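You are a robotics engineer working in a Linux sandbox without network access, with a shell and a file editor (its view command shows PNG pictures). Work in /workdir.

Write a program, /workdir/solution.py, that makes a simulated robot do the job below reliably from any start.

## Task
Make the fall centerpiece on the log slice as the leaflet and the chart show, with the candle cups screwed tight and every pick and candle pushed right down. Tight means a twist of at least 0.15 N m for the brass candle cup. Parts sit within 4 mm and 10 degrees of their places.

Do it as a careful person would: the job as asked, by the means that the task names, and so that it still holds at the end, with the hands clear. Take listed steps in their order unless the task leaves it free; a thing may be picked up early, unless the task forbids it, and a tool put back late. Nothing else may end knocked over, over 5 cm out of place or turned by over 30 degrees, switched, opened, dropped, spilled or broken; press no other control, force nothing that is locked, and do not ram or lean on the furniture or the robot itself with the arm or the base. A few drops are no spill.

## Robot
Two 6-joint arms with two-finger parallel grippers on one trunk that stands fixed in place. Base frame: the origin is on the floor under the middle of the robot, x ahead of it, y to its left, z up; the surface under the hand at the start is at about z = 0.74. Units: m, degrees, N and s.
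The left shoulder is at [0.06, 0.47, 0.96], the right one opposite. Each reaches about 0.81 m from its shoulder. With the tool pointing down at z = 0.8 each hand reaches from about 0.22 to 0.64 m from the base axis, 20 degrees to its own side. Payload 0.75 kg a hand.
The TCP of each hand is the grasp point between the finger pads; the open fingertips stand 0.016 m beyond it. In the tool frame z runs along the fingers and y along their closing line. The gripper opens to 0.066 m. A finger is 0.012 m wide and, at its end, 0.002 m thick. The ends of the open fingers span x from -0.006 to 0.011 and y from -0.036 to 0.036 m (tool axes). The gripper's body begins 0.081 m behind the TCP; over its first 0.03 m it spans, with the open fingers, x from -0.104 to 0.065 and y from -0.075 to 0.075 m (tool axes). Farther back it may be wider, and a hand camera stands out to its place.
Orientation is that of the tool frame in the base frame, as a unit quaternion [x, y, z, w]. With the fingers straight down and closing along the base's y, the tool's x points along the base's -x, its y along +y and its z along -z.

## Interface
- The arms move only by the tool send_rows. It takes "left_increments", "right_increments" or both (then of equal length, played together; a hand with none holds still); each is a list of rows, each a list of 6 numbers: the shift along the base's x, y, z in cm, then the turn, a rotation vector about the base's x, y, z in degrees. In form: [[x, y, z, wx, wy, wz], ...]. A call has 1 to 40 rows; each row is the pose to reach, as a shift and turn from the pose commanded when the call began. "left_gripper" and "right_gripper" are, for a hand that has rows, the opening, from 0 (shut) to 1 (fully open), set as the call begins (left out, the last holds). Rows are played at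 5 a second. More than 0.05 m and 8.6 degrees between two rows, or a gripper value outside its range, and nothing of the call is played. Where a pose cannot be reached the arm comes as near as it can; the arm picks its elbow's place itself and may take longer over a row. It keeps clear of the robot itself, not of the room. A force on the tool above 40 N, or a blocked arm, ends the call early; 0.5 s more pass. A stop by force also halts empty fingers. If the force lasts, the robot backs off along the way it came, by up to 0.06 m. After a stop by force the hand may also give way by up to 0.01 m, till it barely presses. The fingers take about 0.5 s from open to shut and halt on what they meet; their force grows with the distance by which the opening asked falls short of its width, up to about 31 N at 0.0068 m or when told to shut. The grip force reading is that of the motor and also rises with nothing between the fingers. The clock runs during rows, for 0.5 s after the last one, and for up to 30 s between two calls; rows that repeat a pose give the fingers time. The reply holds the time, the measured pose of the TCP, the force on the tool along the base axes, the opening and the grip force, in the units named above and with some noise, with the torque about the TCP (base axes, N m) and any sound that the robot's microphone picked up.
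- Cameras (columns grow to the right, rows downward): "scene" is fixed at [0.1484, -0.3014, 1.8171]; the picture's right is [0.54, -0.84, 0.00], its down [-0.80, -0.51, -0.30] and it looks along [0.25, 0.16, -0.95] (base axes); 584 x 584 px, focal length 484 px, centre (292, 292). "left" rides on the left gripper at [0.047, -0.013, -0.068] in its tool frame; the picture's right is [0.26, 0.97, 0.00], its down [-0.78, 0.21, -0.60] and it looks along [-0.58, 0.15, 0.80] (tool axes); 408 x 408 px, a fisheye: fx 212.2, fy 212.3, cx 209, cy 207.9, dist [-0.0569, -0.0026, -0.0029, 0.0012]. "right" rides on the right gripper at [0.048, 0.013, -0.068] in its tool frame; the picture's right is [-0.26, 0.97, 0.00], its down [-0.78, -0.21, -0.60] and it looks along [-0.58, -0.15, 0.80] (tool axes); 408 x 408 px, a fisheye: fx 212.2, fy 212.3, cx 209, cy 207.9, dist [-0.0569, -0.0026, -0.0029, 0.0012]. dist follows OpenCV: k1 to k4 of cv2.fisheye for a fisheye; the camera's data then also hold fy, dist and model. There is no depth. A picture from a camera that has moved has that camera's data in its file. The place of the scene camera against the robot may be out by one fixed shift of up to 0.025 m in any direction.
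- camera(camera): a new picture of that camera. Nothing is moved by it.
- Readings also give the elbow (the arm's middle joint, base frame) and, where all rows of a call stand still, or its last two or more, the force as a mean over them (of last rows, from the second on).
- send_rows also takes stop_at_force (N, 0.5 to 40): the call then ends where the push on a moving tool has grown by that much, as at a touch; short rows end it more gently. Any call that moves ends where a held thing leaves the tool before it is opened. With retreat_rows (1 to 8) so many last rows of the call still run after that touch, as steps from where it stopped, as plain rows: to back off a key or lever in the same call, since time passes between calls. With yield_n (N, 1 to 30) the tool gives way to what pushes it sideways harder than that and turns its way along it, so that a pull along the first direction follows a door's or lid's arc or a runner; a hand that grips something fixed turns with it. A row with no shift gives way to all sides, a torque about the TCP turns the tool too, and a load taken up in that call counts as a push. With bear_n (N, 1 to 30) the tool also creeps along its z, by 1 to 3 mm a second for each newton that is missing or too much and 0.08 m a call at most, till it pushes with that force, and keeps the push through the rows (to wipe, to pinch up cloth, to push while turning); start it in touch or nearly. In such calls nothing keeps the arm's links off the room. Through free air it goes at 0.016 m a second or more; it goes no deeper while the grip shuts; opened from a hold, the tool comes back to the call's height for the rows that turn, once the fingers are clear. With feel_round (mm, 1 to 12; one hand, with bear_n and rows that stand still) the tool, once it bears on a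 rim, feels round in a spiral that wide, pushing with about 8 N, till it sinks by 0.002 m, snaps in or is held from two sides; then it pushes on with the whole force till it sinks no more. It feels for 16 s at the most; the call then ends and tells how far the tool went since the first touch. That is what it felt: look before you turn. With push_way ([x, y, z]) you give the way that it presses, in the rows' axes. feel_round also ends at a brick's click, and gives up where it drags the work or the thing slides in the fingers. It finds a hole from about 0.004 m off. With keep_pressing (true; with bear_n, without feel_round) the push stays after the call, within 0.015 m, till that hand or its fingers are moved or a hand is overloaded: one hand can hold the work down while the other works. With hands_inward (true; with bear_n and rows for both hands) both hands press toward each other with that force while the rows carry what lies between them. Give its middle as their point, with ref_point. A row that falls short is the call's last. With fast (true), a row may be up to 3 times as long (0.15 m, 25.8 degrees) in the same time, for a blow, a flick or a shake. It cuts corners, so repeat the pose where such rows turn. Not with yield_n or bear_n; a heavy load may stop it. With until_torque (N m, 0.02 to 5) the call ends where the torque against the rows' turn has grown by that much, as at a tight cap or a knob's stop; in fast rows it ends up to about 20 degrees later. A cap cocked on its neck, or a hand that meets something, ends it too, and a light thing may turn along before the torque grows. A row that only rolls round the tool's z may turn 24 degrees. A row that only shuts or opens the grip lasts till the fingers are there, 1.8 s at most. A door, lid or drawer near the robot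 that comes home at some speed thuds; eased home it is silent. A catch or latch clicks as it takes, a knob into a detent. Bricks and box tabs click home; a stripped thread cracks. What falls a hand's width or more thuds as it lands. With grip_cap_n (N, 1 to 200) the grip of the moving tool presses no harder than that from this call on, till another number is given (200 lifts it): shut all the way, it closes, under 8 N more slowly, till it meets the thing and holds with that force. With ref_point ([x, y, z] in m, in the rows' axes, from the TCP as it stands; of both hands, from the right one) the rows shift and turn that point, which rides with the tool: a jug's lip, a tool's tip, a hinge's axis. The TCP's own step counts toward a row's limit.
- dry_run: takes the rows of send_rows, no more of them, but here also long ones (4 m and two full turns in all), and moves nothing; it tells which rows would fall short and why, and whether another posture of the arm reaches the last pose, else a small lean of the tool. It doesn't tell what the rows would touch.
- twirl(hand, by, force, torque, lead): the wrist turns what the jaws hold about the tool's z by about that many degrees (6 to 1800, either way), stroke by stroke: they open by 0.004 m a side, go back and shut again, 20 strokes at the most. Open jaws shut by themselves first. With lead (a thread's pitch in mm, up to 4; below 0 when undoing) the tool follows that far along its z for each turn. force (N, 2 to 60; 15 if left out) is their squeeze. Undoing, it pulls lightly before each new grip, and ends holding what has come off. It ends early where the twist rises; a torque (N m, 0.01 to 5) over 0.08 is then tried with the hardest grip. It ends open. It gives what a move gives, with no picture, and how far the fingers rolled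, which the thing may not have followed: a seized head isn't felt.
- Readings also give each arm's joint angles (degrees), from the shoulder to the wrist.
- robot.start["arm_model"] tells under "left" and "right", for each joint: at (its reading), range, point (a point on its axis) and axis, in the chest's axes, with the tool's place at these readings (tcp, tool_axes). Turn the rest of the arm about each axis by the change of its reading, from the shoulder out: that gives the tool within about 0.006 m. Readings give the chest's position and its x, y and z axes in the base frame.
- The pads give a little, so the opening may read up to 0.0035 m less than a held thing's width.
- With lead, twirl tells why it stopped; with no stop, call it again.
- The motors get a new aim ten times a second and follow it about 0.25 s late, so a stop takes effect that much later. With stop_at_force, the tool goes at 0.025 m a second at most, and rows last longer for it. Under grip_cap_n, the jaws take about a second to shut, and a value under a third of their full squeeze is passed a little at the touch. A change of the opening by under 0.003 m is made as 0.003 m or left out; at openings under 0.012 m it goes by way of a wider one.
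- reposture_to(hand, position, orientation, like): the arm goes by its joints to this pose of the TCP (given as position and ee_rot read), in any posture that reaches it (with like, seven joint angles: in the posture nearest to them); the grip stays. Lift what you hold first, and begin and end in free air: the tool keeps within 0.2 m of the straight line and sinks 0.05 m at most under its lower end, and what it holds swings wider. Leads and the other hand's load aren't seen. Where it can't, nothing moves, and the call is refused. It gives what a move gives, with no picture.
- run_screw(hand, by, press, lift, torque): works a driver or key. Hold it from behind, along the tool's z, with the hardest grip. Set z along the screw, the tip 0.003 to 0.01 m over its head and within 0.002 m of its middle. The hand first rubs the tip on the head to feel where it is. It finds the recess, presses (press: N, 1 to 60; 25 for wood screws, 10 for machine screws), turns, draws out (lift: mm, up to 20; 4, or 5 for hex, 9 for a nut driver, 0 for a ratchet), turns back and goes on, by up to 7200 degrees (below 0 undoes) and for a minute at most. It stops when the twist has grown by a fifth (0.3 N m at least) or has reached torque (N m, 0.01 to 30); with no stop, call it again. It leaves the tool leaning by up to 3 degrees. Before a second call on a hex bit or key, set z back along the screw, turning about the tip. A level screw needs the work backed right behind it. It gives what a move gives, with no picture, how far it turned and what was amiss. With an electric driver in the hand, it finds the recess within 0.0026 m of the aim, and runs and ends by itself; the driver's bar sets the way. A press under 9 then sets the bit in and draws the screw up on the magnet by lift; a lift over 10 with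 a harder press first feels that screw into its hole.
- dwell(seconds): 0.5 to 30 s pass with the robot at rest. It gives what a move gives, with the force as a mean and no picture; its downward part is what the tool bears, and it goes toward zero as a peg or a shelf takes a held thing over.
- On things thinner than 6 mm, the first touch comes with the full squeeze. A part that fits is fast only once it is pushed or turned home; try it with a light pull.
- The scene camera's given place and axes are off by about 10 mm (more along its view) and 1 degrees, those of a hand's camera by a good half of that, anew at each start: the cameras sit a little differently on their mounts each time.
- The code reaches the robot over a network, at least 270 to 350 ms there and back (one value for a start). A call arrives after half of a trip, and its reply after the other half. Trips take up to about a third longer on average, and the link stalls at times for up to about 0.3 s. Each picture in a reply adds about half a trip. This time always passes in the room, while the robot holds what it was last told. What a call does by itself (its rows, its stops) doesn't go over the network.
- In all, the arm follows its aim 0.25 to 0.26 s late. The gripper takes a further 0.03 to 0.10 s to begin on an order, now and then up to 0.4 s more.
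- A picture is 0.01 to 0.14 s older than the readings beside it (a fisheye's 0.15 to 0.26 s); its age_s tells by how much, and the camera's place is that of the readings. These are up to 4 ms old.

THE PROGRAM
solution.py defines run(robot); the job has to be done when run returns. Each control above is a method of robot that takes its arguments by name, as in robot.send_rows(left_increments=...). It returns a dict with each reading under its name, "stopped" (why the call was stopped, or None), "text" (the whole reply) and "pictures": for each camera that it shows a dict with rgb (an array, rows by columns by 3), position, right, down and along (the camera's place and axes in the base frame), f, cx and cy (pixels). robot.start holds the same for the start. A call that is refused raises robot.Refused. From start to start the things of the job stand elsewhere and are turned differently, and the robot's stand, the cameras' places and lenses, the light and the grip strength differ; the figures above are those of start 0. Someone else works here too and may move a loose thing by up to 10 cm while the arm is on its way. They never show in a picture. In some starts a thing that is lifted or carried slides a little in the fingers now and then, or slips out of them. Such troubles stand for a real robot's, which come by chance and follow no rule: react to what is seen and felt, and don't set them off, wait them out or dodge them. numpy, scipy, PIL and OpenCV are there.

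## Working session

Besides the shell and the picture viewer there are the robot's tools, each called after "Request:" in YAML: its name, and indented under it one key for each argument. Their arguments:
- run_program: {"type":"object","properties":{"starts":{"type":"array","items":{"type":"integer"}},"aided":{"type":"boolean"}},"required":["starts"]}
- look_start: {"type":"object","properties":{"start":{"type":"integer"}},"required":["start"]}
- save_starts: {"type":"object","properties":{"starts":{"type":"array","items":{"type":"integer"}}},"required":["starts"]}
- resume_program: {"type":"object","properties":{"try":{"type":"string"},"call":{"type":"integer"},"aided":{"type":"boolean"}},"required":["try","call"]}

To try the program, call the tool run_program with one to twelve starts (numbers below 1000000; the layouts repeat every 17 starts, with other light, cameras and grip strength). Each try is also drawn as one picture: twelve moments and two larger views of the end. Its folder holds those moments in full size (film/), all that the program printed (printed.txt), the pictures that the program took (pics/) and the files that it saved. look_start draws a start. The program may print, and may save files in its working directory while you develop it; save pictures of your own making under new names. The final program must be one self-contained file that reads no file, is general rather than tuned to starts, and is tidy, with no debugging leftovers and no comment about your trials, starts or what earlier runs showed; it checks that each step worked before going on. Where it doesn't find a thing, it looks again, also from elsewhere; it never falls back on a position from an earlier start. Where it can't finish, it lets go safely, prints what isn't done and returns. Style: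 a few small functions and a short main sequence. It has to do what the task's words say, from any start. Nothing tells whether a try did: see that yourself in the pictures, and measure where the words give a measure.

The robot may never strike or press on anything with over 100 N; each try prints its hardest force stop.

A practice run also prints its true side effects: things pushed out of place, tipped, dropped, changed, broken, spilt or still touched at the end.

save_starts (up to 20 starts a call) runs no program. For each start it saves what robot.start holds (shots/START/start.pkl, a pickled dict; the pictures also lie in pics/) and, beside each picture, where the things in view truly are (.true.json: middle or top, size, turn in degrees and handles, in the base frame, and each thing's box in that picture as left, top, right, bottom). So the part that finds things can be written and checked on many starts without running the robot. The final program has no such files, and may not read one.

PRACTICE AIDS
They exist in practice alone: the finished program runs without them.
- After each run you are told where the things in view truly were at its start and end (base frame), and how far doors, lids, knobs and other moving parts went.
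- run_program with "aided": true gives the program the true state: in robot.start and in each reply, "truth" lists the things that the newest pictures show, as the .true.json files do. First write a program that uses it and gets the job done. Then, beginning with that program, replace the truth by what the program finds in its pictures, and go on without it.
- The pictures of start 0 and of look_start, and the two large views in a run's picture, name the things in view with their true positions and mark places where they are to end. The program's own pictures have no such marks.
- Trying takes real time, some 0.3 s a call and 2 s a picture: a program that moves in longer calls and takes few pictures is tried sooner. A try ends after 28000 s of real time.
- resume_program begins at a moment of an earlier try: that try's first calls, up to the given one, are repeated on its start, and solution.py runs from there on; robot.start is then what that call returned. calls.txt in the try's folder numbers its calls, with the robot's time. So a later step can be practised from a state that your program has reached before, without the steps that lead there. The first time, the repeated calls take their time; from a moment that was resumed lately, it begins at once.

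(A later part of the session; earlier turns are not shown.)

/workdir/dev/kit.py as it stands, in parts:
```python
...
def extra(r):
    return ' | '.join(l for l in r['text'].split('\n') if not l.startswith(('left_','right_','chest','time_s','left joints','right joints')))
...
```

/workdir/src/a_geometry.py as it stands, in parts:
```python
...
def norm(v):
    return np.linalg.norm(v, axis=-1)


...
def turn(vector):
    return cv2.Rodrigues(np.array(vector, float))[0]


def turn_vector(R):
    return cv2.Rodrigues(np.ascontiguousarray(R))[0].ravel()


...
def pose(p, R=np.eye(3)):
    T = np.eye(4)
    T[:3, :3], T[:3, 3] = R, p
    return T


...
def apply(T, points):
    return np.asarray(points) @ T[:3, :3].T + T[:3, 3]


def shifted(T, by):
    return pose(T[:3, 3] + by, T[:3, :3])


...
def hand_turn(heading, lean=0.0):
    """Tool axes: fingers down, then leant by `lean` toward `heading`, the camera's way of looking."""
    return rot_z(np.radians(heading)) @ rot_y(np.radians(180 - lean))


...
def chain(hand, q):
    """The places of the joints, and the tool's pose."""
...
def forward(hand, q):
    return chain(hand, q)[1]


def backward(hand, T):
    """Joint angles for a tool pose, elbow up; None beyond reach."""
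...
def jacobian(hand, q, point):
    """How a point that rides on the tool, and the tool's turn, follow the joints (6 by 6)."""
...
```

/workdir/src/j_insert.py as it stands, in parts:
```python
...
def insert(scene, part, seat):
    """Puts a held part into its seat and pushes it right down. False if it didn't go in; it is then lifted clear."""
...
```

View /workdir/start0/pics/000_scene.png

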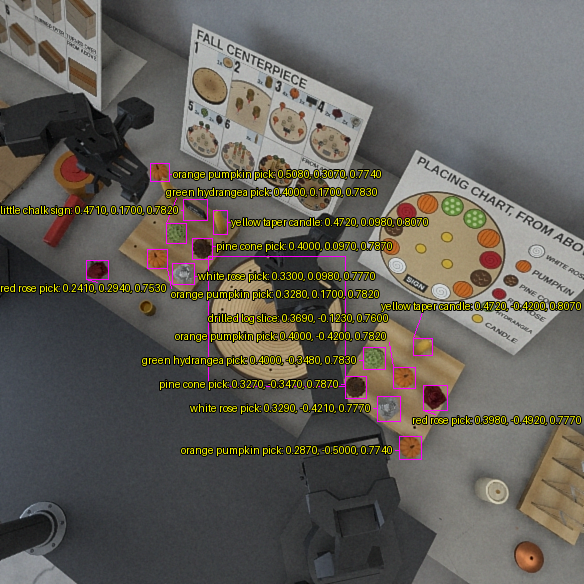

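```bash
cd /workdir; cat /tmp/pv.py; python3 /tmp/pv.py runs/030_start0/patch09.pkl runs/030_start0/patch08.pkl runs/030_start0/patch01.pkl; cat /tmp/t11.py
```

```text
import sys; sys.path.insert(0,'/workdir/dev')
from kit import *
ims=[]
for f in sys.argv[1:]:
    ps,k,h=load_patches(f)
    try: h2=fit_hold(ps,k,h)
    except Trouble as e: print(e); h2=h
    ims+=[patch_image(p,[apply(h2,k.foot),apply(h2,k.head),apply(h2,solid((1000*k.tip[2],2.5)))],220) for p in ps]
sheet(ims,5)
   slack -3.0 mm
  hold: likeness 0.40 centre [10.7 -2.   3.6] tip [-2.  -1.3 45.1] axis [-0.293  0.015  0.956]
the sign could not be made out in the hand
   slack -0.8 mm
  hold: likeness 0.84 centre [ 2.1 -0.1 -1.8] tip [ 8.4  0.1 15.1] axis [0.349 0.012 0.937]
   slack 2.2 mm
  hold: likeness 0.76 centre [ 3.2  4.4 -3.4] tip [-0.3  1.8 14.1] axis [-0.194 -0.147  0.97 ]
import sys; sys.path.insert(0,'/workdir/dev')
from kit import *
def told(r,h): return pose(r[h+'_position'],Rotation.from_quat(r[h+'_ee_rot']).as_matrix())
for run in sys.argv[1:]:
  st_,lg=pickle.load(open('runs/%s/log.pkl'%run,'rb'))
  for h in ('right','left'):
    C=told(st_,h); D=[]; qp=backward(h,C)
    for i,(n,k,r) in enumerate(lg):
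        rows=k.get(h+'_increments')
        if n!='send_rows' or not rows: continue
        if r['stopped'] or 'out of reach' in r['text']: C=told(r,h); D.append(None); continue
        C=pose(C[:3,3]+np.array(rows[-1][:3])/100,turn(np.radians(rows[-1][3:]))@C[:3,:3])
        a,b=backward(h,C),backward(h,told(r,h))
        if a is None or b is None: continue
        e=np.degrees((a-b+np.pi)%(2*np.pi)-np.pi); D.append(np.r_[i,e,np.sign(a-qp)*(np.abs(a-qp)>0.02),b,r[h+'_force'][2]]); qp=a
    first=[j for j,d in enumerate(D) if d is None]; A=np.array([d for d in D if d is not None])
    print(run,h,len(A),'stops at',len(first))
    for lo,hi in ((0,80),(80,160),(160,300),(300,600),(600,2000)):
        B=A[(A[:,0]>=lo)&(A[:,0]<hi)&(np.abs(A[:,-1])<4)]
        if len(B)>5: print('  ',lo,len(B),'mean',B[:,1:7].mean(0).round(2),'sd',B[:,1:7].std(0).round(2),'play',np.array([(B[B[:,7+j]>0,1+j].mean()-B[B[:,7+j]<0,1+j].mean())/2 if (B[:,7+j]>0).any() and (B[:,7+j]<0).any() else 0 for j in range(6)]).round(2))
```

View /tmp/m.png

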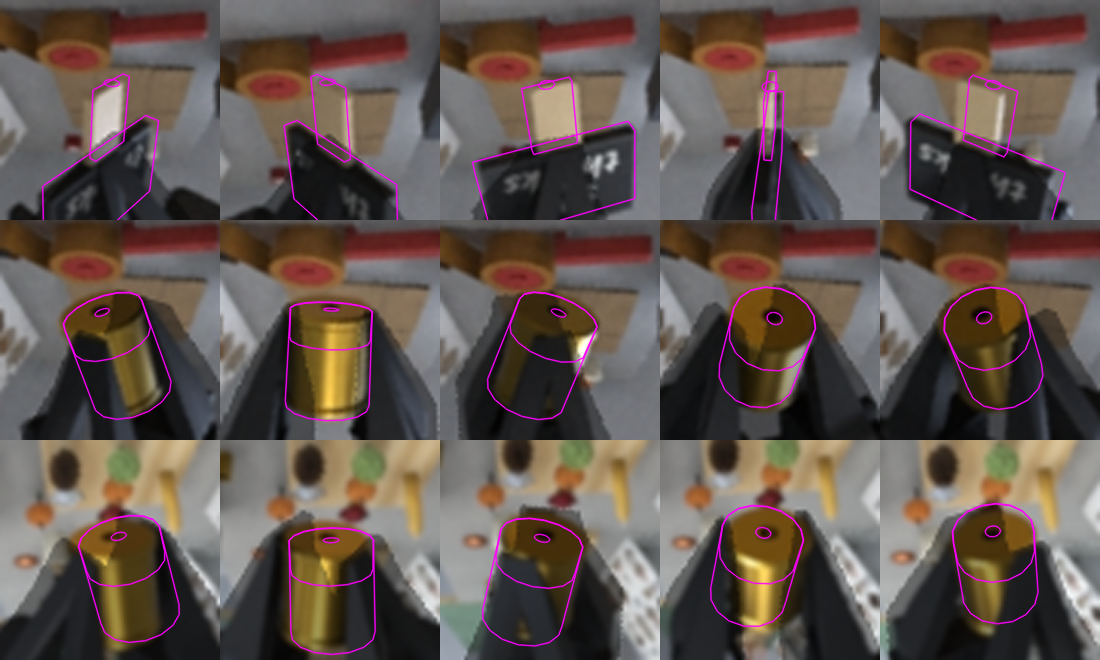

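```bash
cd /workdir; python3 /tmp/t11.py 030_start0 030_start9; cat /tmp/t10.py; python3 - <<'E'
import pickle
st,lg=pickle.load(open('/workdir/runs/030_start0/log.pkl','rb'))
seen=set()
for i,(n,k,r) in enumerate(lg):
    if r.get('stopped') or 'out of reach' in r.get('text',''):
        t=' | '.join(l for l in r['text'].split('\n') if not l.startswith(('left_','right_','chest','time_s','left joints','right joints')))
        print(i,t[:420])
E
```

```text
030_start0 right 858 stops at 7
   0 26 mean [ 0.28 -0.94  1.34  0.16 -1.29 -0.43] sd [0.37 0.95 1.52 2.25 1.32 2.29] play [ 0.11  0.   -0.2   0.62 -0.02 -0.02]
   80 18 mean [ 0.35 -0.2   0.67 -1.01 -0.84  0.51] sd [0.38 0.49 0.49 0.11 0.23 0.25] play [0.37 0.34 0.42 0.   0.14 0.26]
   160 86 mean [-0.15  0.34  0.12  0.91 -0.3  -1.15] sd [0.51 0.8  0.7  1.56 0.78 1.55] play [0.32 0.57 0.51 1.55 0.33 0.65]
   300 179 mean [ 0.03 -0.48  0.14  0.4  -0.8  -0.35] sd [0.35 1.04 0.63 1.34 0.58 1.28] play [0.29 0.68 0.41 0.77 0.22 0.23]
   600 452 mean [ 0.05 -0.5   0.36  0.   -1.17  0.14] sd [1.08 0.91 1.2  1.09 2.7  1.39] play [0.22 0.45 0.31 0.62 0.08 0.3 ]
030_start0 left 307 stops at 1
   0 16 mean [-0.12 -1.3   1.15  0.49 -1.   -0.28] sd [0.41 1.38 2.05 0.9  1.5  0.89] play [0.35 0.6  0.6  0.46 0.51 0.17]
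   80 25 mean [-0.26 -0.63  0.59  0.16 -0.72  0.06] sd [0.45 0.71 0.83 1.65 0.75 1.6 ] play [ 0.36  0.55  0.71  2.13  0.24 -0.33]
   160 9 mean [-0.32 -0.27  0.18  0.85 -0.58 -0.7 ] sd [0.38 0.37 0.54 0.19 0.4  0.31] play [0.39 0.17 0.49 0.19 0.19 0.26]
   300 35 mean [-0.42 -0.36  0.28  0.82 -0.55 -0.61] sd [0.37 0.47 0.52 0.23 0.42 0.3 ] play [0.36 0.31 0.44 0.27 0.14 0.37]
   600 215 mean [-0.04 -1.06  0.3   0.24 -0.45 -0.14] sd [0.38 0.84 0.71 0.58 0.7  0.69] play [0.35 0.45 0.36 0.3  0.08 0.2 ]
030_start9 right 260 stops at 2
   0 27 mean [ 0.28 -1.36  2.3   0.05 -1.85 -0.46] sd [0.33 1.47 2.37 2.31 1.85 2.32] play [ 0.04  0.86  0.25  0.86 -0.24  0.32]
   80 17 mean [ 0.42 -0.37  0.8  -1.31 -1.08  0.85] sd [0.26 0.55 0.49 0.16 0.25 0.24] play [0.26 0.46 0.44 0.   0.07 0.  ]
   160 48 mean [ 0.37 -0.24  0.91 -0.8  -1.7   0.33] sd [0.25 0.64 0.66 0.97 1.17 0.92] play [0.2  0.41 0.39 0.52 0.3  0.63]
   300 131 mean [-1.26  0.78  1.34  1.51 -3.02 -2.91] sd [3.09 2.32 2.12 2.9  4.18 4.75] play [ 0.17  0.67  0.64  1.15  0.22 -0.23]
   600 19 mean [-6.31  3.41  0.88  4.74 -6.19 -7.07] sd [1.21 1.85 2.59 1.46 1.47 1.21] play [-0.57 -0.11 -0.59  0.56  0.01 -0.1 ]
030_start9 left 178 stops at 3
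   0 15 mean [-0.13 -0.77  0.07  0.52 -0.48 -0.36] sd [0.37 1.51 2.31 0.95 1.68 0.8 ] play [0.29 0.85 0.49 0.54 0.66 0.24]
   80 25 mean [-0.24 -0.53  0.17  0.19 -0.52 -0.05] sd [0.33 0.67 0.81 1.43 0.77 1.29] play [0.21 0.53 0.58 1.32 0.3  0.  ]
   160 28 mean [-0.37 -0.28 -0.17  0.8  -0.15 -0.61] sd [0.33 0.51 0.59 0.15 0.25 0.33] play [0.3  0.44 0.54 0.   0.02 0.24]
   300 67 mean [ 0.08 -0.48 -0.11 -0.55 -0.19  0.59] sd [0.47 0.78 0.96 1.62 0.76 1.46] play [0.31 0.58 0.65 0.83 0.21 0.29]
   600 25 mean [ 0.32 -1.41  1.81  0.45 -2.58 -0.18] sd [0.26 0.53 0.89 0.28 0.68 0.3 ] play [0.26 0.25 0.23 0.   0.5  0.  ]
import sys; sys.path.insert(0,'/workdir/dev')
from kit import *
run,hand,a,b=sys.argv[1],sys.argv[2],int(sys.argv[3]),int(sys.argv[4])
st_,lg=pickle.load(open('runs/%s/log.pkl'%run,'rb'))
for i,(n,k,r) in enumerate(lg[a:b],a+1):
    if n=='camera': print(i,'camera'); continue
    R=Rotation.from_quat(r[hand+'_ee_rot']).as_matrix(); rows=k.get(hand+'_increments')
    print(i,len(rows) if rows else '-',np.round(rows[-1],1) if rows else '','q',np.delete(r[hand+'_joint angles'],2),'tw %.2f'%(-np.dot(r[hand+'_ft_torque'],R[:,2])),r[hand+'_force'],r[hand+'_gripper_width'],(r['stopped'] or '')[:18])
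448 stops so far: 1, the hardest at 40 N | stopped in row 1 (right hand): the force on the tool passed its limit at 40 N (the readings are from after the stop); the commanded pose is now the measured one
894 stops so far: 1, the hardest at 40 N | stopped in row 14 (right hand): the torque grew by the amount asked; the commanded pose is now the measured one
919 stops so far: 1, the hardest at 40 N | stopped in row 17 (right hand): the torque grew by the amount asked; the commanded pose is now the measured one
1041 right hand out of reach, approached as far as the arm can: row 3 (row 3: the arm would meet the robot's body; short by 0.007 m and 0.0 degrees) | stops so far: 1, the hardest at 40 N
1042 right hand out of reach, approached as far as the arm can: row 1 (row 1: the arm would meet the robot's body; short by 0.008 m and 0.0 degrees) | stops so far: 1, the hardest at 40 N
1115 left hand out of reach, approached as far as the arm can: row 1 (row 1: the arm would meet the robot's body; short by 0.003 m and 0.0 degrees) | stops so far: 1, the hardest at 40 N
1260 stops so far: 1, the hardest at 40 N | stopped in row 16 (right hand): the torque grew by the amount asked; the commanded pose is now the measured one
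1285 stops so far: 1, the hardest at 40 N | stopped in row 20 (right hand): the torque grew by the amount asked; the commanded pose is now the measured one
```

```bash
cd /workdir; cat > /tmp/t12.py <<'E'
import sys; sys.path.insert(0,'/workdir/dev')
from kit import *
def told(r,h): return pose(r[h+'_position'],Rotation.from_quat(r[h+'_ee_rot']).as_matrix())
for run in sys.argv[1:]:
  st_,lg=pickle.load(open('runs/%s/log.pkl'%run,'rb'))
  for h in ('right','left'):
    M0=told(st_,h); segs=[]; seg=[]; C=M0; base=M0
    for i,(n,k,r) in enumerate(lg):
        rows=k.get(h+'_increments')
        if n!='send_rows' or not rows: continue
        if r['stopped'] or 'out of reach' in r['text']:
            segs.append((base,seg)); seg=[]; C=base=told(r,h); continue
        C0=C; C=pose(C[:3,3]+np.array(rows[-1][:3])/100,turn(np.radians(rows[-1][3:]))@C[:3,:3])
        if abs(r[h+'_force'][2])<4 and len(rows)>1 and rows[-1]==rows[-2]: seg.append((C,backward(h,told(r,h)),C0))
    segs.append((base,seg))
    for base,seg in segs[:4]:
        if len(seg)<25: continue
        seg=seg[:120]
        def res(x):
            out=[]
            for C,q,C0 in seg:
                a=backward(h,pose(C[:3,3]+x[:3],C[:3,:3]@turn(x[3:6])))
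                out.append(np.zeros(6) if a is None else np.degrees((a-q+np.pi)%(2*np.pi)-np.pi))
            return np.array(out)
        x=least_squares(lambda x:(res(x)-x[6:]).ravel(),np.zeros(12),loss='soft_l1',f_scale=0.5,x_scale=[.001]*3+[.01]*3+[1]*6).x
        E=res(x)
        print(run,h,len(seg),'dp',(x[:3]*1e3).round(1),'dr',np.degrees(x[3:6]).round(2),'| C0 rot',np.degrees(turn_vector(base[:3,:3]@turn(x[3:6])@hand_turn(0).T)).round(2),'\n    mean',E.mean(0).round(2),'sd',E.std(0).round(2))
E
python3 /tmp/t12.py 030_start0 030_start9 030_start13
```

```text
030_start0 right 120 dp [ 0.7  1.8 10.3] dr [-1.07 -0.84 13.28] | C0 rot [  0.05  -0.03 -12.94] 
    mean [ 0.11 -0.96 -0.32  0.02  0.22 13.33] sd [0.33 0.52 0.44 0.21 0.38 0.26]
030_start0 right 120 dp [ 4.9 -0.   2.9] dr [-0.09 -0.5   7.16] | C0 rot [-0.98 14.98 -4.25] 
    mean [-0.29 -0.71 -1.16 -0.08  0.48  7.14] sd [0.21 0.43 0.26 0.28 0.22 0.26]
030_start0 right 54 dp [-27.  -14.3  18.1] dr [-0.77  4.38  0.9 ] | C0 rot [ -5.17   5.78 100.73] 
    mean [ 1.76 -2.81  3.86 -1.98 -1.32  4.08] sd [0.6  1.16 1.39 0.96 3.88 0.78]
030_start0 left 120 dp [ 1.6 -1.1  7.2] dr [ 0.82 -0.85  3.21] | C0 rot [-0.04  0.09 -3.43] 
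    mean [ 0.14 -0.82 -0.71 -0.18 -0.02  3.12] sd [0.33 0.56 0.47 0.26 0.24 0.44]
030_start0 left 120 dp [ 1.3 -1.4  3. ] dr [ 0.43 -0.21 -6.46] | C0 rot [ -0.22 -15.44  20.88] 
    mean [ 0.1  -1.05 -0.6  -0.12  0.07 -6.25] sd [0.29 0.63 0.46 0.22 0.25 0.29]
030_start9 right 120 dp [ 0.6  1.4 12.1] dr [-1.34 -0.79 13.56] | C0 rot [  0.22  -0.11 -13.22] 
    mean [ 0.03 -1.04 -0.47  0.02 -0.03 13.57] sd [0.22 0.6  0.52 0.24 0.31 0.27]
030_start9 right 33 dp [ 4.9  4.1 18.8] dr [-1.43 -1.22 -9.42] | C0 rot [ -0.06 -29.12  10.97] 
    mean [-0.01 -1.08 -0.78  0.01  0.15 -9.97] sd [0.19 0.7  0.32 0.16 0.26 0.28]
030_start9 right 74 dp [-17.4  21.7  35.4] dr [ 4.05 -1.1  -3.34] | C0 rot [-4.11  2.   27.84] 
    mean [ 1.87 -1.19 -1.31 -3.06  0.36  0.71] sd [3.31 1.58 1.72 2.29 2.95 3.09]
030_start9 left 120 dp [0.9 0.7 7.9] dr [  0.81  -0.86 -13.  ] | C0 rot [-0.04 -0.14 12.77] 
    mean [  0.21  -1.06  -0.7   -0.02   0.14 -12.97] sd [0.26 0.57 0.46 0.22 0.26 0.36]
030_start9 left 35 dp [-0.3 -4.7  7.3] dr [ 0.53  0.54 -5.03] | C0 rot [-52.02  33.03  43.56] 
    mean [ 0.04 -0.84 -0.75  0.09 -0.12 -5.59] sd [0.23 0.47 0.45 0.17 0.32 0.26]
030_start13 right 88 dp [-0.   0.8  8.9] dr [-0.79 -0.93  9.14] | C0 rot [ 0.05 -0.18 -8.91] 
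    mean [ 0.06 -1.02 -0.35  0.05  0.01  9.13] sd [0.25 0.51 0.4  0.22 0.26 0.3 ]
030_start13 right 52 dp [ 8.5  3.1 11.4] dr [ 1.05  1.19 29.77] | C0 rot [ -1.2   -1.69 152.96] 
    mean [-0.25 -0.25 -1.29  0.12  0.39 30.44] sd [0.2  0.5  0.37 0.2  0.22 0.39]
030_start13 left 113 dp [ 0.5  1.5 10. ] dr [ 1.27 -0.59  0.66] | C0 rot [-0.13  0.11 -1.01] 
    mean [ 0.21 -1.15 -0.38 -0.06 -0.06  0.69] sd [0.27 0.57 0.45 0.2  0.29 0.33]
```

```bash
cd /workdir; cat > /tmp/t13.py <<'E'
import sys; sys.path.insert(0,'/workdir/dev')
from kit import *
def told(r,h): return pose(r[h+'_position'],Rotation.from_quat(r[h+'_ee_rot']).as_matrix())
S=[]
for run in sys.argv[1:]:
  st_,lg=pickle.load(open('runs/%s/log.pkl'%run,'rb'))
  for h in ('right','left'):
    M0=told(st_,h); seg=[]; C=pose(M0[:3,3],hand_turn(0)); kind='start'; base=M0; way=np.zeros(6); F=0
    for i,(n,k,r) in enumerate(lg):
        rows=k.get(h+'_increments')
        if n!='send_rows' or not rows: continue
        if r['stopped'] or 'out of reach' in r['text']:
            S.append((run,h,kind,base,seg,F)); seg=[]; C=base=told(r,h); kind=(r['stopped'] or 'OOR')[-60:] ; F=r[h+'_force']; kind=kind[:25]; continue
        Ts=[C]+[pose(C[:3,3]+np.array(w[:3])/100,turn(np.radians(w[3:]))@C[:3,:3]) for w in rows]; C=Ts[-1]
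        Q=[backward(h,T) for T in Ts]
        if any(q is None for q in Q): continue
        pl=np.radians([.3,.5,.4,.2,.2,.2])
        for a,b in zip(Q,Q[1:]): way=np.clip(way+(b-a)/pl,-1,1)
        if abs(r[h+'_force'][2])<4 and len(rows)>1 and rows[-1]==rows[-2]: seg.append((C,backward(h,told(r,h)),way.copy(),len([1 for w in rows if w==rows[-1]])))
    S.append((run,h,kind,base,seg,F))
pickle.dump(S,open('/tmp/S.pkl','wb'))
G=[(s[1],s[4][:100]) for s in S if s[2]=='start']
def feats(h,q):
    P,T=chain(h,q); return np.array([jacobian(h,q,p)[2]*(np.arange(6)<n) for p,n in ((P[2],2),(P[4],4),(T[:3,3],6),(apply(T,[0.1,0,-0.1]),6))])
FE=[[feats(h,q) for C,q,w,n in seg] for h,seg in G]
def res(x,show=False):
    out=[]
    for j,(h,seg) in enumerate(G):
        for (C,q,w,n),f in zip(seg,FE[j]):
            a=backward(h,shifted(C,x[16+3*j:19+3*j]/1000))
            if a is None: out.append(np.zeros(6)); continue
            out.append(np.degrees(a-q-(x[:4]@f)/STIFFNESS)-x[4:10]*w-0*x[10:16])
    return np.array(out)
x=least_squares(lambda x:res(x).ravel(),np.zeros(16+3*len(G)),loss='soft_l1',f_scale=0.3).x
print('weights',x[:4],'play',x[4:10],'\ndp',x[16:].reshape(-1,3).round(1).tolist()); E=res(x); print('mean',E.mean(0),'sd',E.std(0),'mad',np.median(np.abs(E),0)*1.48)
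E
python3 /tmp/t13.py 030_start0 030_start9 030_start13 030_start15
```

```text
weights [5.49   4.7415 2.6108 0.0503] play [0.2731 0.5494 0.3505 0.078  0.1107 0.2067] 
dp [[1.9, 1.1, 9.0], [1.2, -0.8, 7.3], [1.3, 0.4, 11.0], [0.6, 0.7, 6.1], [0.8, 0.5, 7.8], [1.0, 1.5, 10.1], [1.0, 0.0, 10.2], [1.7, -0.3, 6.6]]
mean [ 0.028   0.0172 -0.      0.0023 -0.042  -0.0316] sd [0.1561 0.2542 0.3497 0.208  0.3007 0.3649] mad [0.1408 0.2187 0.2625 0.1946 0.248  0.3312]
```

```bash
cd /workdir; cat > /tmp/t14.py <<'E'
import sys; sys.path.insert(0,'/workdir/dev')
from kit import *
S=pickle.load(open('/tmp/S.pkl','rb'))
def sag(h,q):
    P,T=chain(h,q); return (5.5*jacobian(h,q,P[2])[2]*(np.arange(6)<2)+7.35*jacobian(h,q,apply(T,[0,0,-0.129]))[2])/STIFFNESS
play=np.radians([.27,.55,.35,.08,.11,.2])
for run,h,kind,base,seg,F in S:
    if len(seg)<6: continue
    seg=seg[:60]; D=[]
    for C,q,w,n in seg:
        T=forward(h,q+sag(h,q)+play*w); D.append(np.r_[1e3*(T[:3,3]-C[:3,3]),np.degrees(turn_vector(C[:3,:3].T@T[:3,:3]))])
    D=np.array(D); qb=backward(h,base); Tb=forward(h,qb+sag(h,qb))
    print(run[4:],h,kind,len(seg),'F',F,'off',np.median(D,0).round(1),'sd',D.std(0).round(1),'sag',np.r_[1e3*(Tb-base)[:3,3],np.degrees(turn_vector(base[:3,:3].T@Tb[:3,:3]))].round(1))
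E
python3 /tmp/t14.py | sed 's/  */ /g'
```

```text
start0 right start 60 F 0 off [ 1.4 1.7 8.7 -0.1 0. -0.3] sd [0.7 0.6 1.1 0.1 0.2 0.2] sag [ 1.4 1.3 10.3 -1. -1.1 0. ]
start0 right after the stop); the com 60 F [0.2, 1.4, 4.3] off [ 2.2 0.8 4.7 -0.2 -0.2 -0. ] sd [1.1 1. 2.9 0.2 0.3 0.2] sag [ 2.2 0.6 1.6 -0.1 -0.5 -0. ]
start0 right the amount asked; the com 23 F [-0.6, 0.3, 0.1] off [ 2.8 4.8 10.8 1.8 -0.5 -0.4] sd [0.6 0.3 0.8 0.2 0.3 0.2] sag [ 3.4 3.9 8.2 1.3 -0.1 0. ]
start0 right the amount asked; the com 54 F [-0.7, 0.1, 1.7] off [-14.5 -8.6 28.3 -2.2 3.7 -0.7] sd [10.5 7.7 9.1 1.8 2.7 0.2] sag [ 3.4 3.9 8.3 1. -0.8 0. ]
start0 right OOR 43 F [-0.2, -1.0, 2.5] off [ 2. 2.3 6.6 -0.4 -0.7 0.7] sd [1.1 0.7 1.1 0.1 0.1 0.2] sag [ 1.7 5.9 18.4 -0.9 -1.8 0.2]
start0 right the amount asked; the com 19 F [0.3, -0.5, 3.6] off [ 3.5 4.6 14. 1.3 -1.2 -0.4] sd [0.4 0.4 0.3 0.2 0.3 0.2] sag [ 3.4 4.6 10.9 1.4 -0.6 0. ]
start0 right the amount asked; the com 60 F [-0.1, -0.3, 1.5] off [ 3.1 4.4 9.3 0.7 -1.1 -0.4] sd [0.7 0.9 1.1 0.1 0.2 0.2] sag [ 3.4 4.5 10.9 0.9 -1.2 0. ]
start0 left start 60 F 0 off [ 0.6 -0.7 7.4 -0. 0.1 0.2] sd [0.6 0.6 1.5 0.1 0.2 0.2] sag [ 0.7 -0.6 8.6 0.9 -1. -0. ]
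start0 left OOR 60 F [-0.4, -0.7, 1.1] off [ 0.5 -0.8 0.9 0.4 -0.1 -0.2] sd [1. 0.9 2.5 0.3 0.2 0.2] sag [ 1.8 -4.5 7.2 1.2 -0.2 -0.2]
start9 right start 60 F 0 off [ 0.8 1. 10.8 -0.2 0.1 -0.3] sd [0.8 0.7 2.2 0.2 0.2 0.2] sag [ 0.9 1.3 13. -1.3 -0.9 -0. ]
start9 right the amount asked; the com 33 F [0.2, 1.1, 4.3] off [ 3. 3.9 16.1 -1.4 -1.3 0.6] sd [1.6 1.1 2.1 0.3 0.3 0.2] sag [ 4.7 4.6 20.1 -1.2 -1.5 0.5]
start9 right OOR 60 F [0.1, 0.9, -0.9] off [-0.4 2.1 19.8 -0.2 -0.5 -0.4] sd [15.8 13. 11.5 2.2 1.1 0.6] sag [ 1.6 1.6 16.7 -0.7 -1.7 -0.1]
start9 left start 60 F 0 off [ 0.1 0.3 6.1 0. -0. 0.2] sd [0.6 0.8 2.1 0.2 0.2 0.2] sag [-0.2 0.1 6.8 0.7 -0.9 -0. ]
start9 left n the other arm); the com 35 F [-2.1, 4.5, 2.1] off [-1.9 -4.6 6.3 0.7 0.7 0.5] sd [0.7 0.7 1.2 0.1 0.2 0.2] sag [ 0.5 -1.2 11.5 1.1 0.6 0.6]
start13 right start 60 F 0 off [ 0.4 0.7 7.4 -0. -0.1 -0.1] sd [0.7 0.6 1.2 0.2 0.2 0.2] sag [ 0.5 0.5 8.5 -0.9 -1. -0. ]
start13 right the amount asked; the com 21 F [-0.2, -0.4, 1.5] off [ 5.3 5.2 16. 1.7 1.2 -0.7] sd [1.3 1.6 3.1 0.5 0.3 0.2] sag [ 4.8 3.3 12.7 1.1 1.2 -0. ]
start13 right the amount asked; the com 52 F [-0.7, -0.2, 1.8] off [ 3.9 3.3 10.8 0.6 1.4 -0.9] sd [1.7 1. 2.7 0.4 0.2 0.3] sag [ 4.9 3.3 12.9 0.8 1.4 -0. ]
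start13 right the amount asked; the com 6 F [-3.5, -1.6, 4.7] off [ 3.5 2.9 8.8 -1.1 -0.6 -0.8] sd [1. 0.3 2. 0.3 0.1 0.4] sag [ 4.5 3. 9.4 -1.3 -0.6 -0. ]
start13 right ose now lies on the row's 23 F [0.2, 2.1, 2.2] off [ 3.5 5.3 13.4 -0.8 1.6 0. ] sd [0.4 1. 1.6 0.2 0.2 0.2] sag [ 3.5 5.9 15.5 -0.9 1.5 -0. ]
start13 right ose now lies on the row's 60 F [1.7, 0.6, 2.7] off [ 2.8 5.8 13.5 1.1 1.3 -0.2] sd [0.8 0.9 2.4 0.2 0.2 0.2] sag [ 3.5 5.9 15.6 1.2 1.3 -0. ]
start13 left start 60 F 0 off [-0.5 0.8 9. 0.1 0.1 0.3] sd [0.7 0.7 1.6 0.2 0.2 0.2] sag [-0.4 0.7 10.3 1.3 -0.7 0. ]
start15 right start 45 F 0 off [ 0.3 0.8 10.1 -0.2 0.1 -0.4] sd [0.5 0.6 1.2 0.1 0.2 0.2] sag [ 0.5 0.7 10.8 -1.2 -0.9 -0. ]
start15 right OOR 60 F [1.2, -0.4, 1.8] off [-1. -1.8 10.4 0.3 0.5 -0.7] sd [ 0.6 4.1 21. 1. 1. 0.6] sag [2.2 3.4 4.6 0.4 0.9 0. ]
start15 right OOR 38 F [-1.8, -1.3, 0.0] off [ 2.1 -0. 10.9 0.2 -1.5 -0.4] sd [1. 1. 2.6 0.2 0.3 0.2] sag [ 1.3 1.3 16.8 0.2 -1.9 -0. ]
start15 right after the stop); the com 60 F [-2.2, -3.4, -0.3] off [-0.6 3.7 10.8 -2. 0. 0.8] sd [2.3 1.8 3.5 0.4 0.4 0.2] sag [ 3.8 3.3 17.4 -1.6 -0.5 0.9]
start15 left start 60 F 0 off [ 0.8 -0.6 6.2 0. 0.1 0.1] sd [0.6 0.7 1.4 0.1 0.2 0.2] sag [ 0.8 -0.7 7.6 0.8 -1. 0. ]
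```

```bash
cd /workdir; cat > /tmp/t15.py <<'E'
import sys; sys.path.insert(0,'/workdir/dev')
from kit import *
def told(r,h): return pose(r[h+'_position'],Rotation.from_quat(r[h+'_ee_rot']).as_matrix())
def sag(h,q):
    P,T=chain(h,q); return (5.5*jacobian(h,q,P[2])[2]*(np.arange(6)<2)+7.35*jacobian(h,q,apply(T,[0,0,-0.129]))[2])/STIFFNESS*0.9
for run in sys.argv[1:]:
  st_,lg=pickle.load(open('runs/%s/log.pkl'%run,'rb'))
  for h in ('right','left'):
    def base(r): q=backward(h,told(r,h)); return forward(h,q+sag(h,q))
    C=base(st_); last=np.zeros(6)
    for i,(n,k,r) in enumerate(lg):
        rows=k.get(h+'_increments')
        if n!='send_rows' or not rows: continue
        if r['stopped'] or 'out of reach' in r['text']: C=base(r); last*=0; continue
        C=pose(C[:3,3]+np.array(rows[-1][:3])/100,turn(np.radians(rows[-1][3:]))@C[:3,:3])
        T=base(r); d=np.r_[1e3*(T[:3,3]-C[:3,3]),np.degrees(turn_vector(C[:3,:3].T@T[:3,:3]))]
        if norm(d[:3])>15 or norm(d[3:])>2.5:
            print(run,h,i,len(rows),np.round(rows[-1],1),'d',d.round(1),'F',r[h+'_force'],extra(r)[:100],'| prev',lg[i-1][0],[x for x in lg[i-1][1] if 'incr' in x],(lg[i-1][2].get('stopped')or'')[:20]); C=T
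E
python3 /tmp/t15.py 030_start0 030_start9 030_start13 030_start15| sed 's/  */ /g' | cut -c1-260; python3 - <<'E'
import pickle
for run in ('030_start13','030_start9','030_start15'):
  st,lg=pickle.load(open('/workdir/runs/%s/log.pkl'%run,'rb'))
  seen=set()
  for i,(n,k,r) in enumerate(lg):
    s=r.get('stopped')
    if s and s[-50:] not in seen: seen.add(s[-50:]); print(i,s[:300])
E
```

```text
030_start0 right 218 3 [-0.1 0. -0.1 -0.1 0.2 0. ] d [13. -0.8 7.6 -2.1 0.1 0.6] F [5.7, 0.9, 2.2] | prev send_rows ['right_increments'] 
030_start0 right 225 3 [ 0.7 -0.2 -0. 0.3 -1.4 -0.2] d [-17. 1.6 -8.9 2.9 -0. -0.6] F [-1.8, -1.3, 0.6] | prev send_rows ['right_increments'] 
030_start0 right 241 3 [-0.1 -0.1 -0.1 -0.2 0.2 0.1] d [ 7.9 5.5 11.6 -2.6 0.4 0. ] F [0.9, 3.1, 2.3] | prev send_rows ['right_increments'] 
030_start0 right 251 8 [ 0.6 0.5 4.8 0.8 -1.1 -0.6] d [ -6.8 -8.6 -19.3 3.3 -0.6 -0.1] F [1.0, -0.1, -1.1] | prev send_rows ['right_increments'] 
030_start0 right 324 5 [ 0.2 0.3 -2.8 1.7 -0.3 -0.1] d [ 2.6 5.2 15.5 -2. 0.4 -0.1] F [-1.4, 0.8, 0.8] | prev send_rows ['right_increments'] 
030_start0 right 329 10 [ 0.3 0.3 4.4 0.5 -0.6 -0.1] d [ -4. -5.9 -17.9 1.5 -1.3 0.1] F [-0.1, 0.2, -2.1] | prev send_rows ['right_increments'] 
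030_start0 right 346 8 [-0.1 -0.1 -6.5 -0.9 -0.7 -0.5] d [ 7.6 3.9 16.6 -0.2 1.2 -0.1] F [0.3, 0.3, 0.9] | prev send_rows ['right_increments'] 
030_start0 right 348 4 [ 0.1 0.3 7.4 1.3 -0.7 0.2] d [ -3.3 -4.8 -16.5 -2.1 -1. 0.2] F [0.4, -0.3, -2.9] | prev camera [] 
030_start0 right 350 12 [ -0.1 -0.4 -12.8 1.7 -1.5 0.2] d [ 2.2 4.9 15.6 1.7 0.5 -0.3] F [1.3, 0.3, 1.0] | prev send_rows ['right_increments'] 
030_start0 right 936 3 [ 0.1 0.1 -0.1 0.2 -0.1 -0. ] d [-7.8 -1.9 13.4 -0.9 1. -0.8] F [-1.6, -2.7, 3.2] stops so far: 1, the hardest at 40 N | prev send_rows ['right_increments'] 
030_start0 right 948 3 [ 0.1 0. -0.1 0.2 -0.1 -0. ] d [-8.1 -6.1 6.5 -1.5 2.2 -0.1] F [-1.0, -0.7, 4.1] stops so far: 1, the hardest at 40 N | prev send_rows ['right_increments'] 
030_start0 right 962 3 [ 0.1 0. -0.1 0.2 -0.1 -0. ] d [-8.6 -5.8 7.7 -1.5 2. 0.1] F [-1.6, -1.4, 4.4] stops so far: 1, the hardest at 40 N | prev send_rows ['right_increments'] 
030_start0 left 1194 17 [ 10.1 -12.2 15. -52.9 6.3 43.3] d [ -5.1 1.6 -17.4 0.9 -0.4 -0.2] F [0.3, -1.3, -1.6] stops so far: 1, the hardest at 40 N | prev send_rows ['left_increments'] 
030_start0 left 1208 40 [ 0.8 -10.9 -12. 11.3 103.5 128.8] d [ 5.5 3.4 16.4 -1.4 0.2 -0.6] F [-2.9, 5.1, -1.4] stops so far: 1, the hardest at 40 N | prev send_rows ['right_increments'] 
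030_start0 left 1210 7 [ 0.3 -0.1 -5.3 -3.9 0.1 0.2] d [ -5.6 -3.1 -14.5 0.5 1.1 0.9] F [3.9, -7.6, -2.0] stops so far: 1, the hardest at 40 N | prev send_rows ['left_increments'] 
030_start0 left 1212 3 [ 0.5 0.6 -3.5 0.9 1.1 0.7] d [ 2.2 -2.9 18.7 -1.3 -1.4 0.3] F [-1.6, 1.1, 0.3] stops so far: 1, the hardest at 40 N | prev camera [] 
030_start0 left 1221 4 [ 0.3 -0.4 2.8 -1.5 -0.8 0.4] d [ -0.1 8.2 -23.9 1.8 1.6 -0.7] F [0.0, -0.2, -2.3] stops so far: 1, the hardest at 40 N | prev send_rows ['left_increments'] 
030_start0 left 1229 3 [-0. 0. -0.3 0.1 0. -0. ] d [ 4.4 -2.7 14.8 -1.1 -0.8 0. ] F [0.5, -1.5, -0.4] stops so far: 1, the hardest at 40 N | prev send_rows ['left_increments'] 
030_start9 right 359 3 [-0.1 0. -0.1 -0. 0.1 -0. ] d [ 5.5 2.3 14.6 -0.4 -1.6 0.6] F [-0.3, 0.7, 6.6] | prev send_rows ['right_increments'] 
030_start9 right 361 8 [ 0.3 0.4 6. 1.3 -1.2 0.1] d [ -7. -7.1 -30.4 1.2 2.8 -0.9] F [0.5, -0.3, -1.3] | prev send_rows ['right_increments'] 
030_start9 right 363 6 [-0.3 -0.2 6.6 -1.1 1.1 0.2] d [ 0.8 2.2 19.9 -0.9 -1.5 0.4] F [-4.4, -5.2, -1.1] | prev camera [] 
030_start9 right 380 8 [ 0. 0.2 4.8 0.5 -0.2 0.4] d [ -3.1 -3. -17. 1.1 1.2 -0.5] F [0.5, 0.9, -1.5] | prev send_rows ['right_increments'] 
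030_start9 right 382 24 [-20.7 -32.9 -1.1 -5.2 26.7 15.5] d [ 3.3 4.3 14.2 -1.4 -0.6 0.5] F [1.8, 0.7, -0.6] | prev send_rows ['right_increments'] 
030_start9 right 566 18 [ 3.7 -2.9 -3.1 4.3 -60.4 21.4] d [-55.5 39.9 30.4 5.7 4.9 -1.8] F [-4.3, 9.2, 2.8] stops so far: 1, the hardest at 40 N | prev send_rows ['left_increments'] stopped in row 3 (le
030_start9 right 577 21 [ -7. -20.8 -7.5 -65.2 -31.7 41.1] d [ 29.7 -14.8 -10.5 -1.6 -2.4 1. ] F [1.6, 1.6, -0.4] stops so far: 1, the hardest at 40 N | prev send_rows ['left_increments'] 
030_start9 left 527 3 [ 0.2 0.4 -2.2 -0.2 0.6 0.5] d [ 1.3 -11.6 33.5 0.2 -3.3 0.6] F [-4.1, 3.5, 15.5] | prev camera [] 
030_start9 left 528 5 [ 0.1 0.6 -1.8 1.3 0.3 -0.1] d [ 0.4 -6.9 17.9 0.2 -2. -0.2] F [-7.5, 6.4, 22.2] | prev send_rows ['left_increments'] 
030_start9 left 531 3 [ 0. 0. -0.6 0.1 -0.1 -0. ] d [ 6.4 -4.8 16.7 0. -1.5 0.4] F [-6.1, 6.3, 27.8] | prev send_rows ['left_increments'] 
030_start9 left 536 7 [-1.3 1.4 2. 4.1 4.2 0.1] d [ 0.4 2.8 -33.3 -0.1 0.6 -0.4] F [11.7, -17.0, 9.2] | prev send_rows ['left_increments'] 
030_start9 left 537 6 [-0.2 0.2 9.4 -0. 0. -0.6] d [-12.6 21.2 -53.8 0.1 7.9 -0.4] F [0.8, -1.4, -2.6] | prev send_rows ['left_increments'] 
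030_start9 left 538 40 [ -11.8 3.7 19.4 22.2 -97.6 -147.7] d [ 2.8 -4.8 11.1 -0.5 -2.7 0.5] F [2.5, -3.1, -0.7] | prev send_rows ['left_increments'] 
030_start9 left 564 15 [ 0.2 7. 4.8 -0.6 -0.2 -0. ] d [-45.3 -29.5 -13.9 -5.6 4.1 0.7] F [0.9, -35.6, -10.8] | prev send_rows ['left_increments'] 
030_start9 left 677 10 [ 0.3 -0.3 5.8 -1.1 -1.1 -0.1] d [ -9.7 9.3 -56.3 0.5 5.1 -0.4] F [4.1, -4.6, -17.0] stops so far: 1, the hardest at 40 N | prev send_rows ['left_increments'] 
030_start9 left 680 3 [-0.5 0.9 4. -0.1 -0.1 0.2] d [ -5.8 -3.1 -51.8 2.1 3.5 0.1] F [12.9, -15.9, -16.1] stops so far: 2, the hardest at 40 N | prev send_rows ['left_increments'] stopped in row 5 (le
030_start15 right 253 3 [-0. 0. -0.2 0.1 -0. -0. ] d [-1. -3.5 15.1 -0.1 -0.7 -0.8] F [-0.9, 0.5, 1.3] | prev send_rows ['right_increments'] 
030_start15 right 261 3 [-0. 0. -0.2 0.1 -0.1 -0. ] d [ 0.4 -3. 15.7 0.8 0.8 -0.1] F [0.3, -0.3, 0.2] | prev send_rows ['right_increments'] 
030_start15 right 271 3 [-0. 0. -0.1 0.1 -0.1 -0. ] d [ 0.5 -3.5 16.1 0.8 1.1 -0.3] F [-1.0, -0.3, 0.9] | prev send_rows ['right_increments'] 
030_start15 right 283 3 [-0. 0. -0.1 0.1 -0.1 -0. ] d [ 0.8 -4.6 15. 1. 1.4 -0.5] F [0.2, 0.4, 1.3] | prev send_rows ['right_increments'] 
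030_start15 right 403 10 [ 0.2 0.5 6. 1.6 -0.6 -0.1] d [ 0.8 -6.1 -20.7 -0.4 1.8 -0.2] F [-0.3, -1.0, -2.4] | prev send_rows ['right_increments'] 
030_start15 right 408 5 [-0.2 0.6 -0.6 -0.9 0.7 0.1] d [ 0.9 1.9 15.9 0.5 -1.6 0.1] F [-2.0, -2.8, -2.2] | prev send_rows ['left_increments'] 
030_start15 right 420 8 [ 0.2 -0.2 -8.1 -0.9 -2. 0.5] d [ 3.9 3.4 15.7 -0.8 -0.4 0.4] F [-0.5, 0.0, 6.8] | prev send_rows ['right_increments'] 
030_start15 right 422 3 [-0.2 -0. -2.5 0.5 0.2 -0.3] d [ 4.1 1.4 22.7 -0.9 -1.4 0.8] F [-7.0, -7.1, 23.4] | prev camera [] 
030_start15 right 429 7 [ 0.1 -0.1 -2.2 -0.2 -0.3 0.2] d [11.2 -4.4 29. -0.8 -1.4 1.3] F [-4.7, -7.2, 19.5] stops so far: 1, the hardest at 43 N | prev send_rows ['right_increments'] 
030_start15 right 431 2 [ 0.3 0.4 1.8 1.3 -1. 0.2] d [ -2.5 -3.3 -19.8 1.2 0. -0.6] F [-0.6, -3.6, 9.3] stops so far: 1, the hardest at 43 N | prev send_rows ['right_increments'] 
030_start15 right 436 5 [-0.5 0.2 1.7 -0.7 1.6 0.7] d [-13.5 8.1 -18.6 0.4 1.4 -1.3] F [-1.4, -1.6, -2.7] stops so far: 1, the hardest at 43 N | prev send_rows ['right_increments'] 
030_start15 right 453 7 [-0. -0.1 -6.2 0.7 0.9 -0.2] d [ 1. 4.8 15. -0.3 -0.1 -0. ] F [-0.9, 1.2, 0.3] stops so far: 1, the hardest at 43 N | prev send_rows ['right_increments'] 
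030_start15 right 463 3 [ 0.3 0.3 2.3 1. -1.3 -0. ] d [ -1.1 -4.7 -18.7 -1.4 0.8 0.6] F [1.7, 2.2, -2.0] stops so far: 1, the hardest at 43 N | prev send_rows ['right_increments'] 
030_start15 right 473 3 [ 0. -0. -0.3 -0.1 0. 0. ] d [ 3.4 2.1 16.4 1.3 -0.8 -0.4] F [-0.3, -0.1, 1.8] stops so far: 1, the hardest at 43 N | prev send_rows ['right_increments'] 
030_start15 right 478 3 [ 0.2 0.2 2.4 0.9 -1. 0.1] d [ -4.8 -1.6 -17.5 -1.8 0.8 0.4] F [1.9, 0.9, -2.8] stops so far: 1, the hardest at 43 N | prev send_rows ['right_increments'] 
030_start15 right 487 3 [-0. 0. -0.2 0. 0. 0. ] d [ 3.5 2.4 14.5 1.4 -0.4 -0.3] F [1.2, -0.1, 0.0] stops so far: 1, the hardest at 43 N | prev send_rows ['right_increments'] 
030_start15 right 494 3 [ 0.4 0.3 2.4 1. -1.4 -0. ] d [ -2.6 -2.4 -14.9 -0.9 0.5 0.6] F [0.6, 1.5, -1.1] stops so far: 1, the hardest at 43 N | prev send_rows ['right_increments'] 
030_start15 right 500 3 [-0. -0. -0.3 -0.1 0.1 0.1] d [ 2.4 2.6 15. 0.9 -0.8 -0.4] F [1.0, 0.5, 0.0] stops so far: 1, the hardest at 43 N | prev send_rows ['right_increments'] 
030_start15 right 513 8 [ 0.4 0.2 5.7 0.9 -1.4 -0.1] d [ -3.4 -2.9 -15.3 -1.3 0.8 0.2] F [-0.3, 1.1, -1.6] stops so far: 1, the hardest at 43 N | prev send_rows ['right_increments'] 
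030_start15 right 518 3 [ 0. -0.3 -2.4 1.8 1.3 -1.2] d [ 4.2 2.6 16.3 1.5 -0.9 -0.3] F [0.3, 0.7, 1.2] stops so far: 1, the hardest at 43 N | prev send_rows ['right_increments'] 
030_start15 right 616 4 [-1.6 2.1 -1.9 0.4 0. 0. ] d [ 18.8 -19.8 5.9 -1.1 -0.1 2.1] F [1.5, -4.5, 2.6] stops so far: 1, the hardest at 43 N | prev camera [] 
030_start15 right 617 6 [-1.2 2.2 0.7 1.3 -1.2 2.1] d [ 13.7 -20.2 -8.1 1. -1.2 2. ] F [-1.0, -13.8, 0.3] stops so far: 1, the hardest at 43 N | prev send_rows ['right_increments'] 
030_start15 right 627 3 [-0. -0. -0.2 -0. 0. 0. ] d [13.5 -1.2 8.6 -2.2 -0.6 0.6] F [8.7, -9.8, 4.9] stops so far: 1, the hardest at 43 N | prev send_rows ['right_increments'] 
030_start15 right 635 3 [ 0.2 0.2 1.1 0.5 -0.6 -0.3] d [ -7.9 4.2 -12.7 1.1 0.4 -0.4] F [5.3, -8.4, -0.7] stops so far: 1, the hardest at 43 N | prev send_rows ['right_increments'] 
030_start15 right 638 3 [ 0.5 -0.5 -0.1 -0.5 -0.7 -0.3] d [-14.9 13.5 1.1 0.7 1.1 -1.4] F [4.3, -4.9, 1.0] stops so far: 1, the hardest at 43 N | prev send_rows ['right_increments'] 
030_start15 right 641 3 [ 0.4 -0.5 -0.1 -0.5 -0.6 -0.2] d [-13.2 13.3 0.2 0.1 0.6 -1.4] F [6.9, 3.0, 1.3] stops so far: 1, the hardest at 43 N | prev send_rows ['right_increments'] 
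030_start15 right 644 3 [ 0.4 -0.4 -0.1 -0.4 -0.6 -0.2] d [-13.4 12.1 2.7 0.5 0.4 -1.5] F [-0.1, 0.9, 3.8] stops so far: 1, the hardest at 43 N | prev send_rows ['right_increments'] 
229 stopped in row 5 (right hand): the torque grew by the amount asked; the commanded pose is now the measured one
339 stopped in row 3 (right hand): the force on the tool changed by as much as was asked; the commanded pose now lies on the row's line, as far along as the tool got
376 stopped in row 14 (right hand): the torque grew by the amount asked; the commanded pose is now the measured one
565 stopped in row 3 (left hand): the force on the tool passed its limit at 40 N (the readings are from after the stop) (hand on the other arm); the commanded pose is now the measured one
679 stopped in row 5 (left hand): the arm was blocked; the commanded pose is now the measured one
423 stopped in row 5 (right hand): the force on the tool passed its limit at 43 N (the readings are from after the stop); the commanded pose is now the measured one
```

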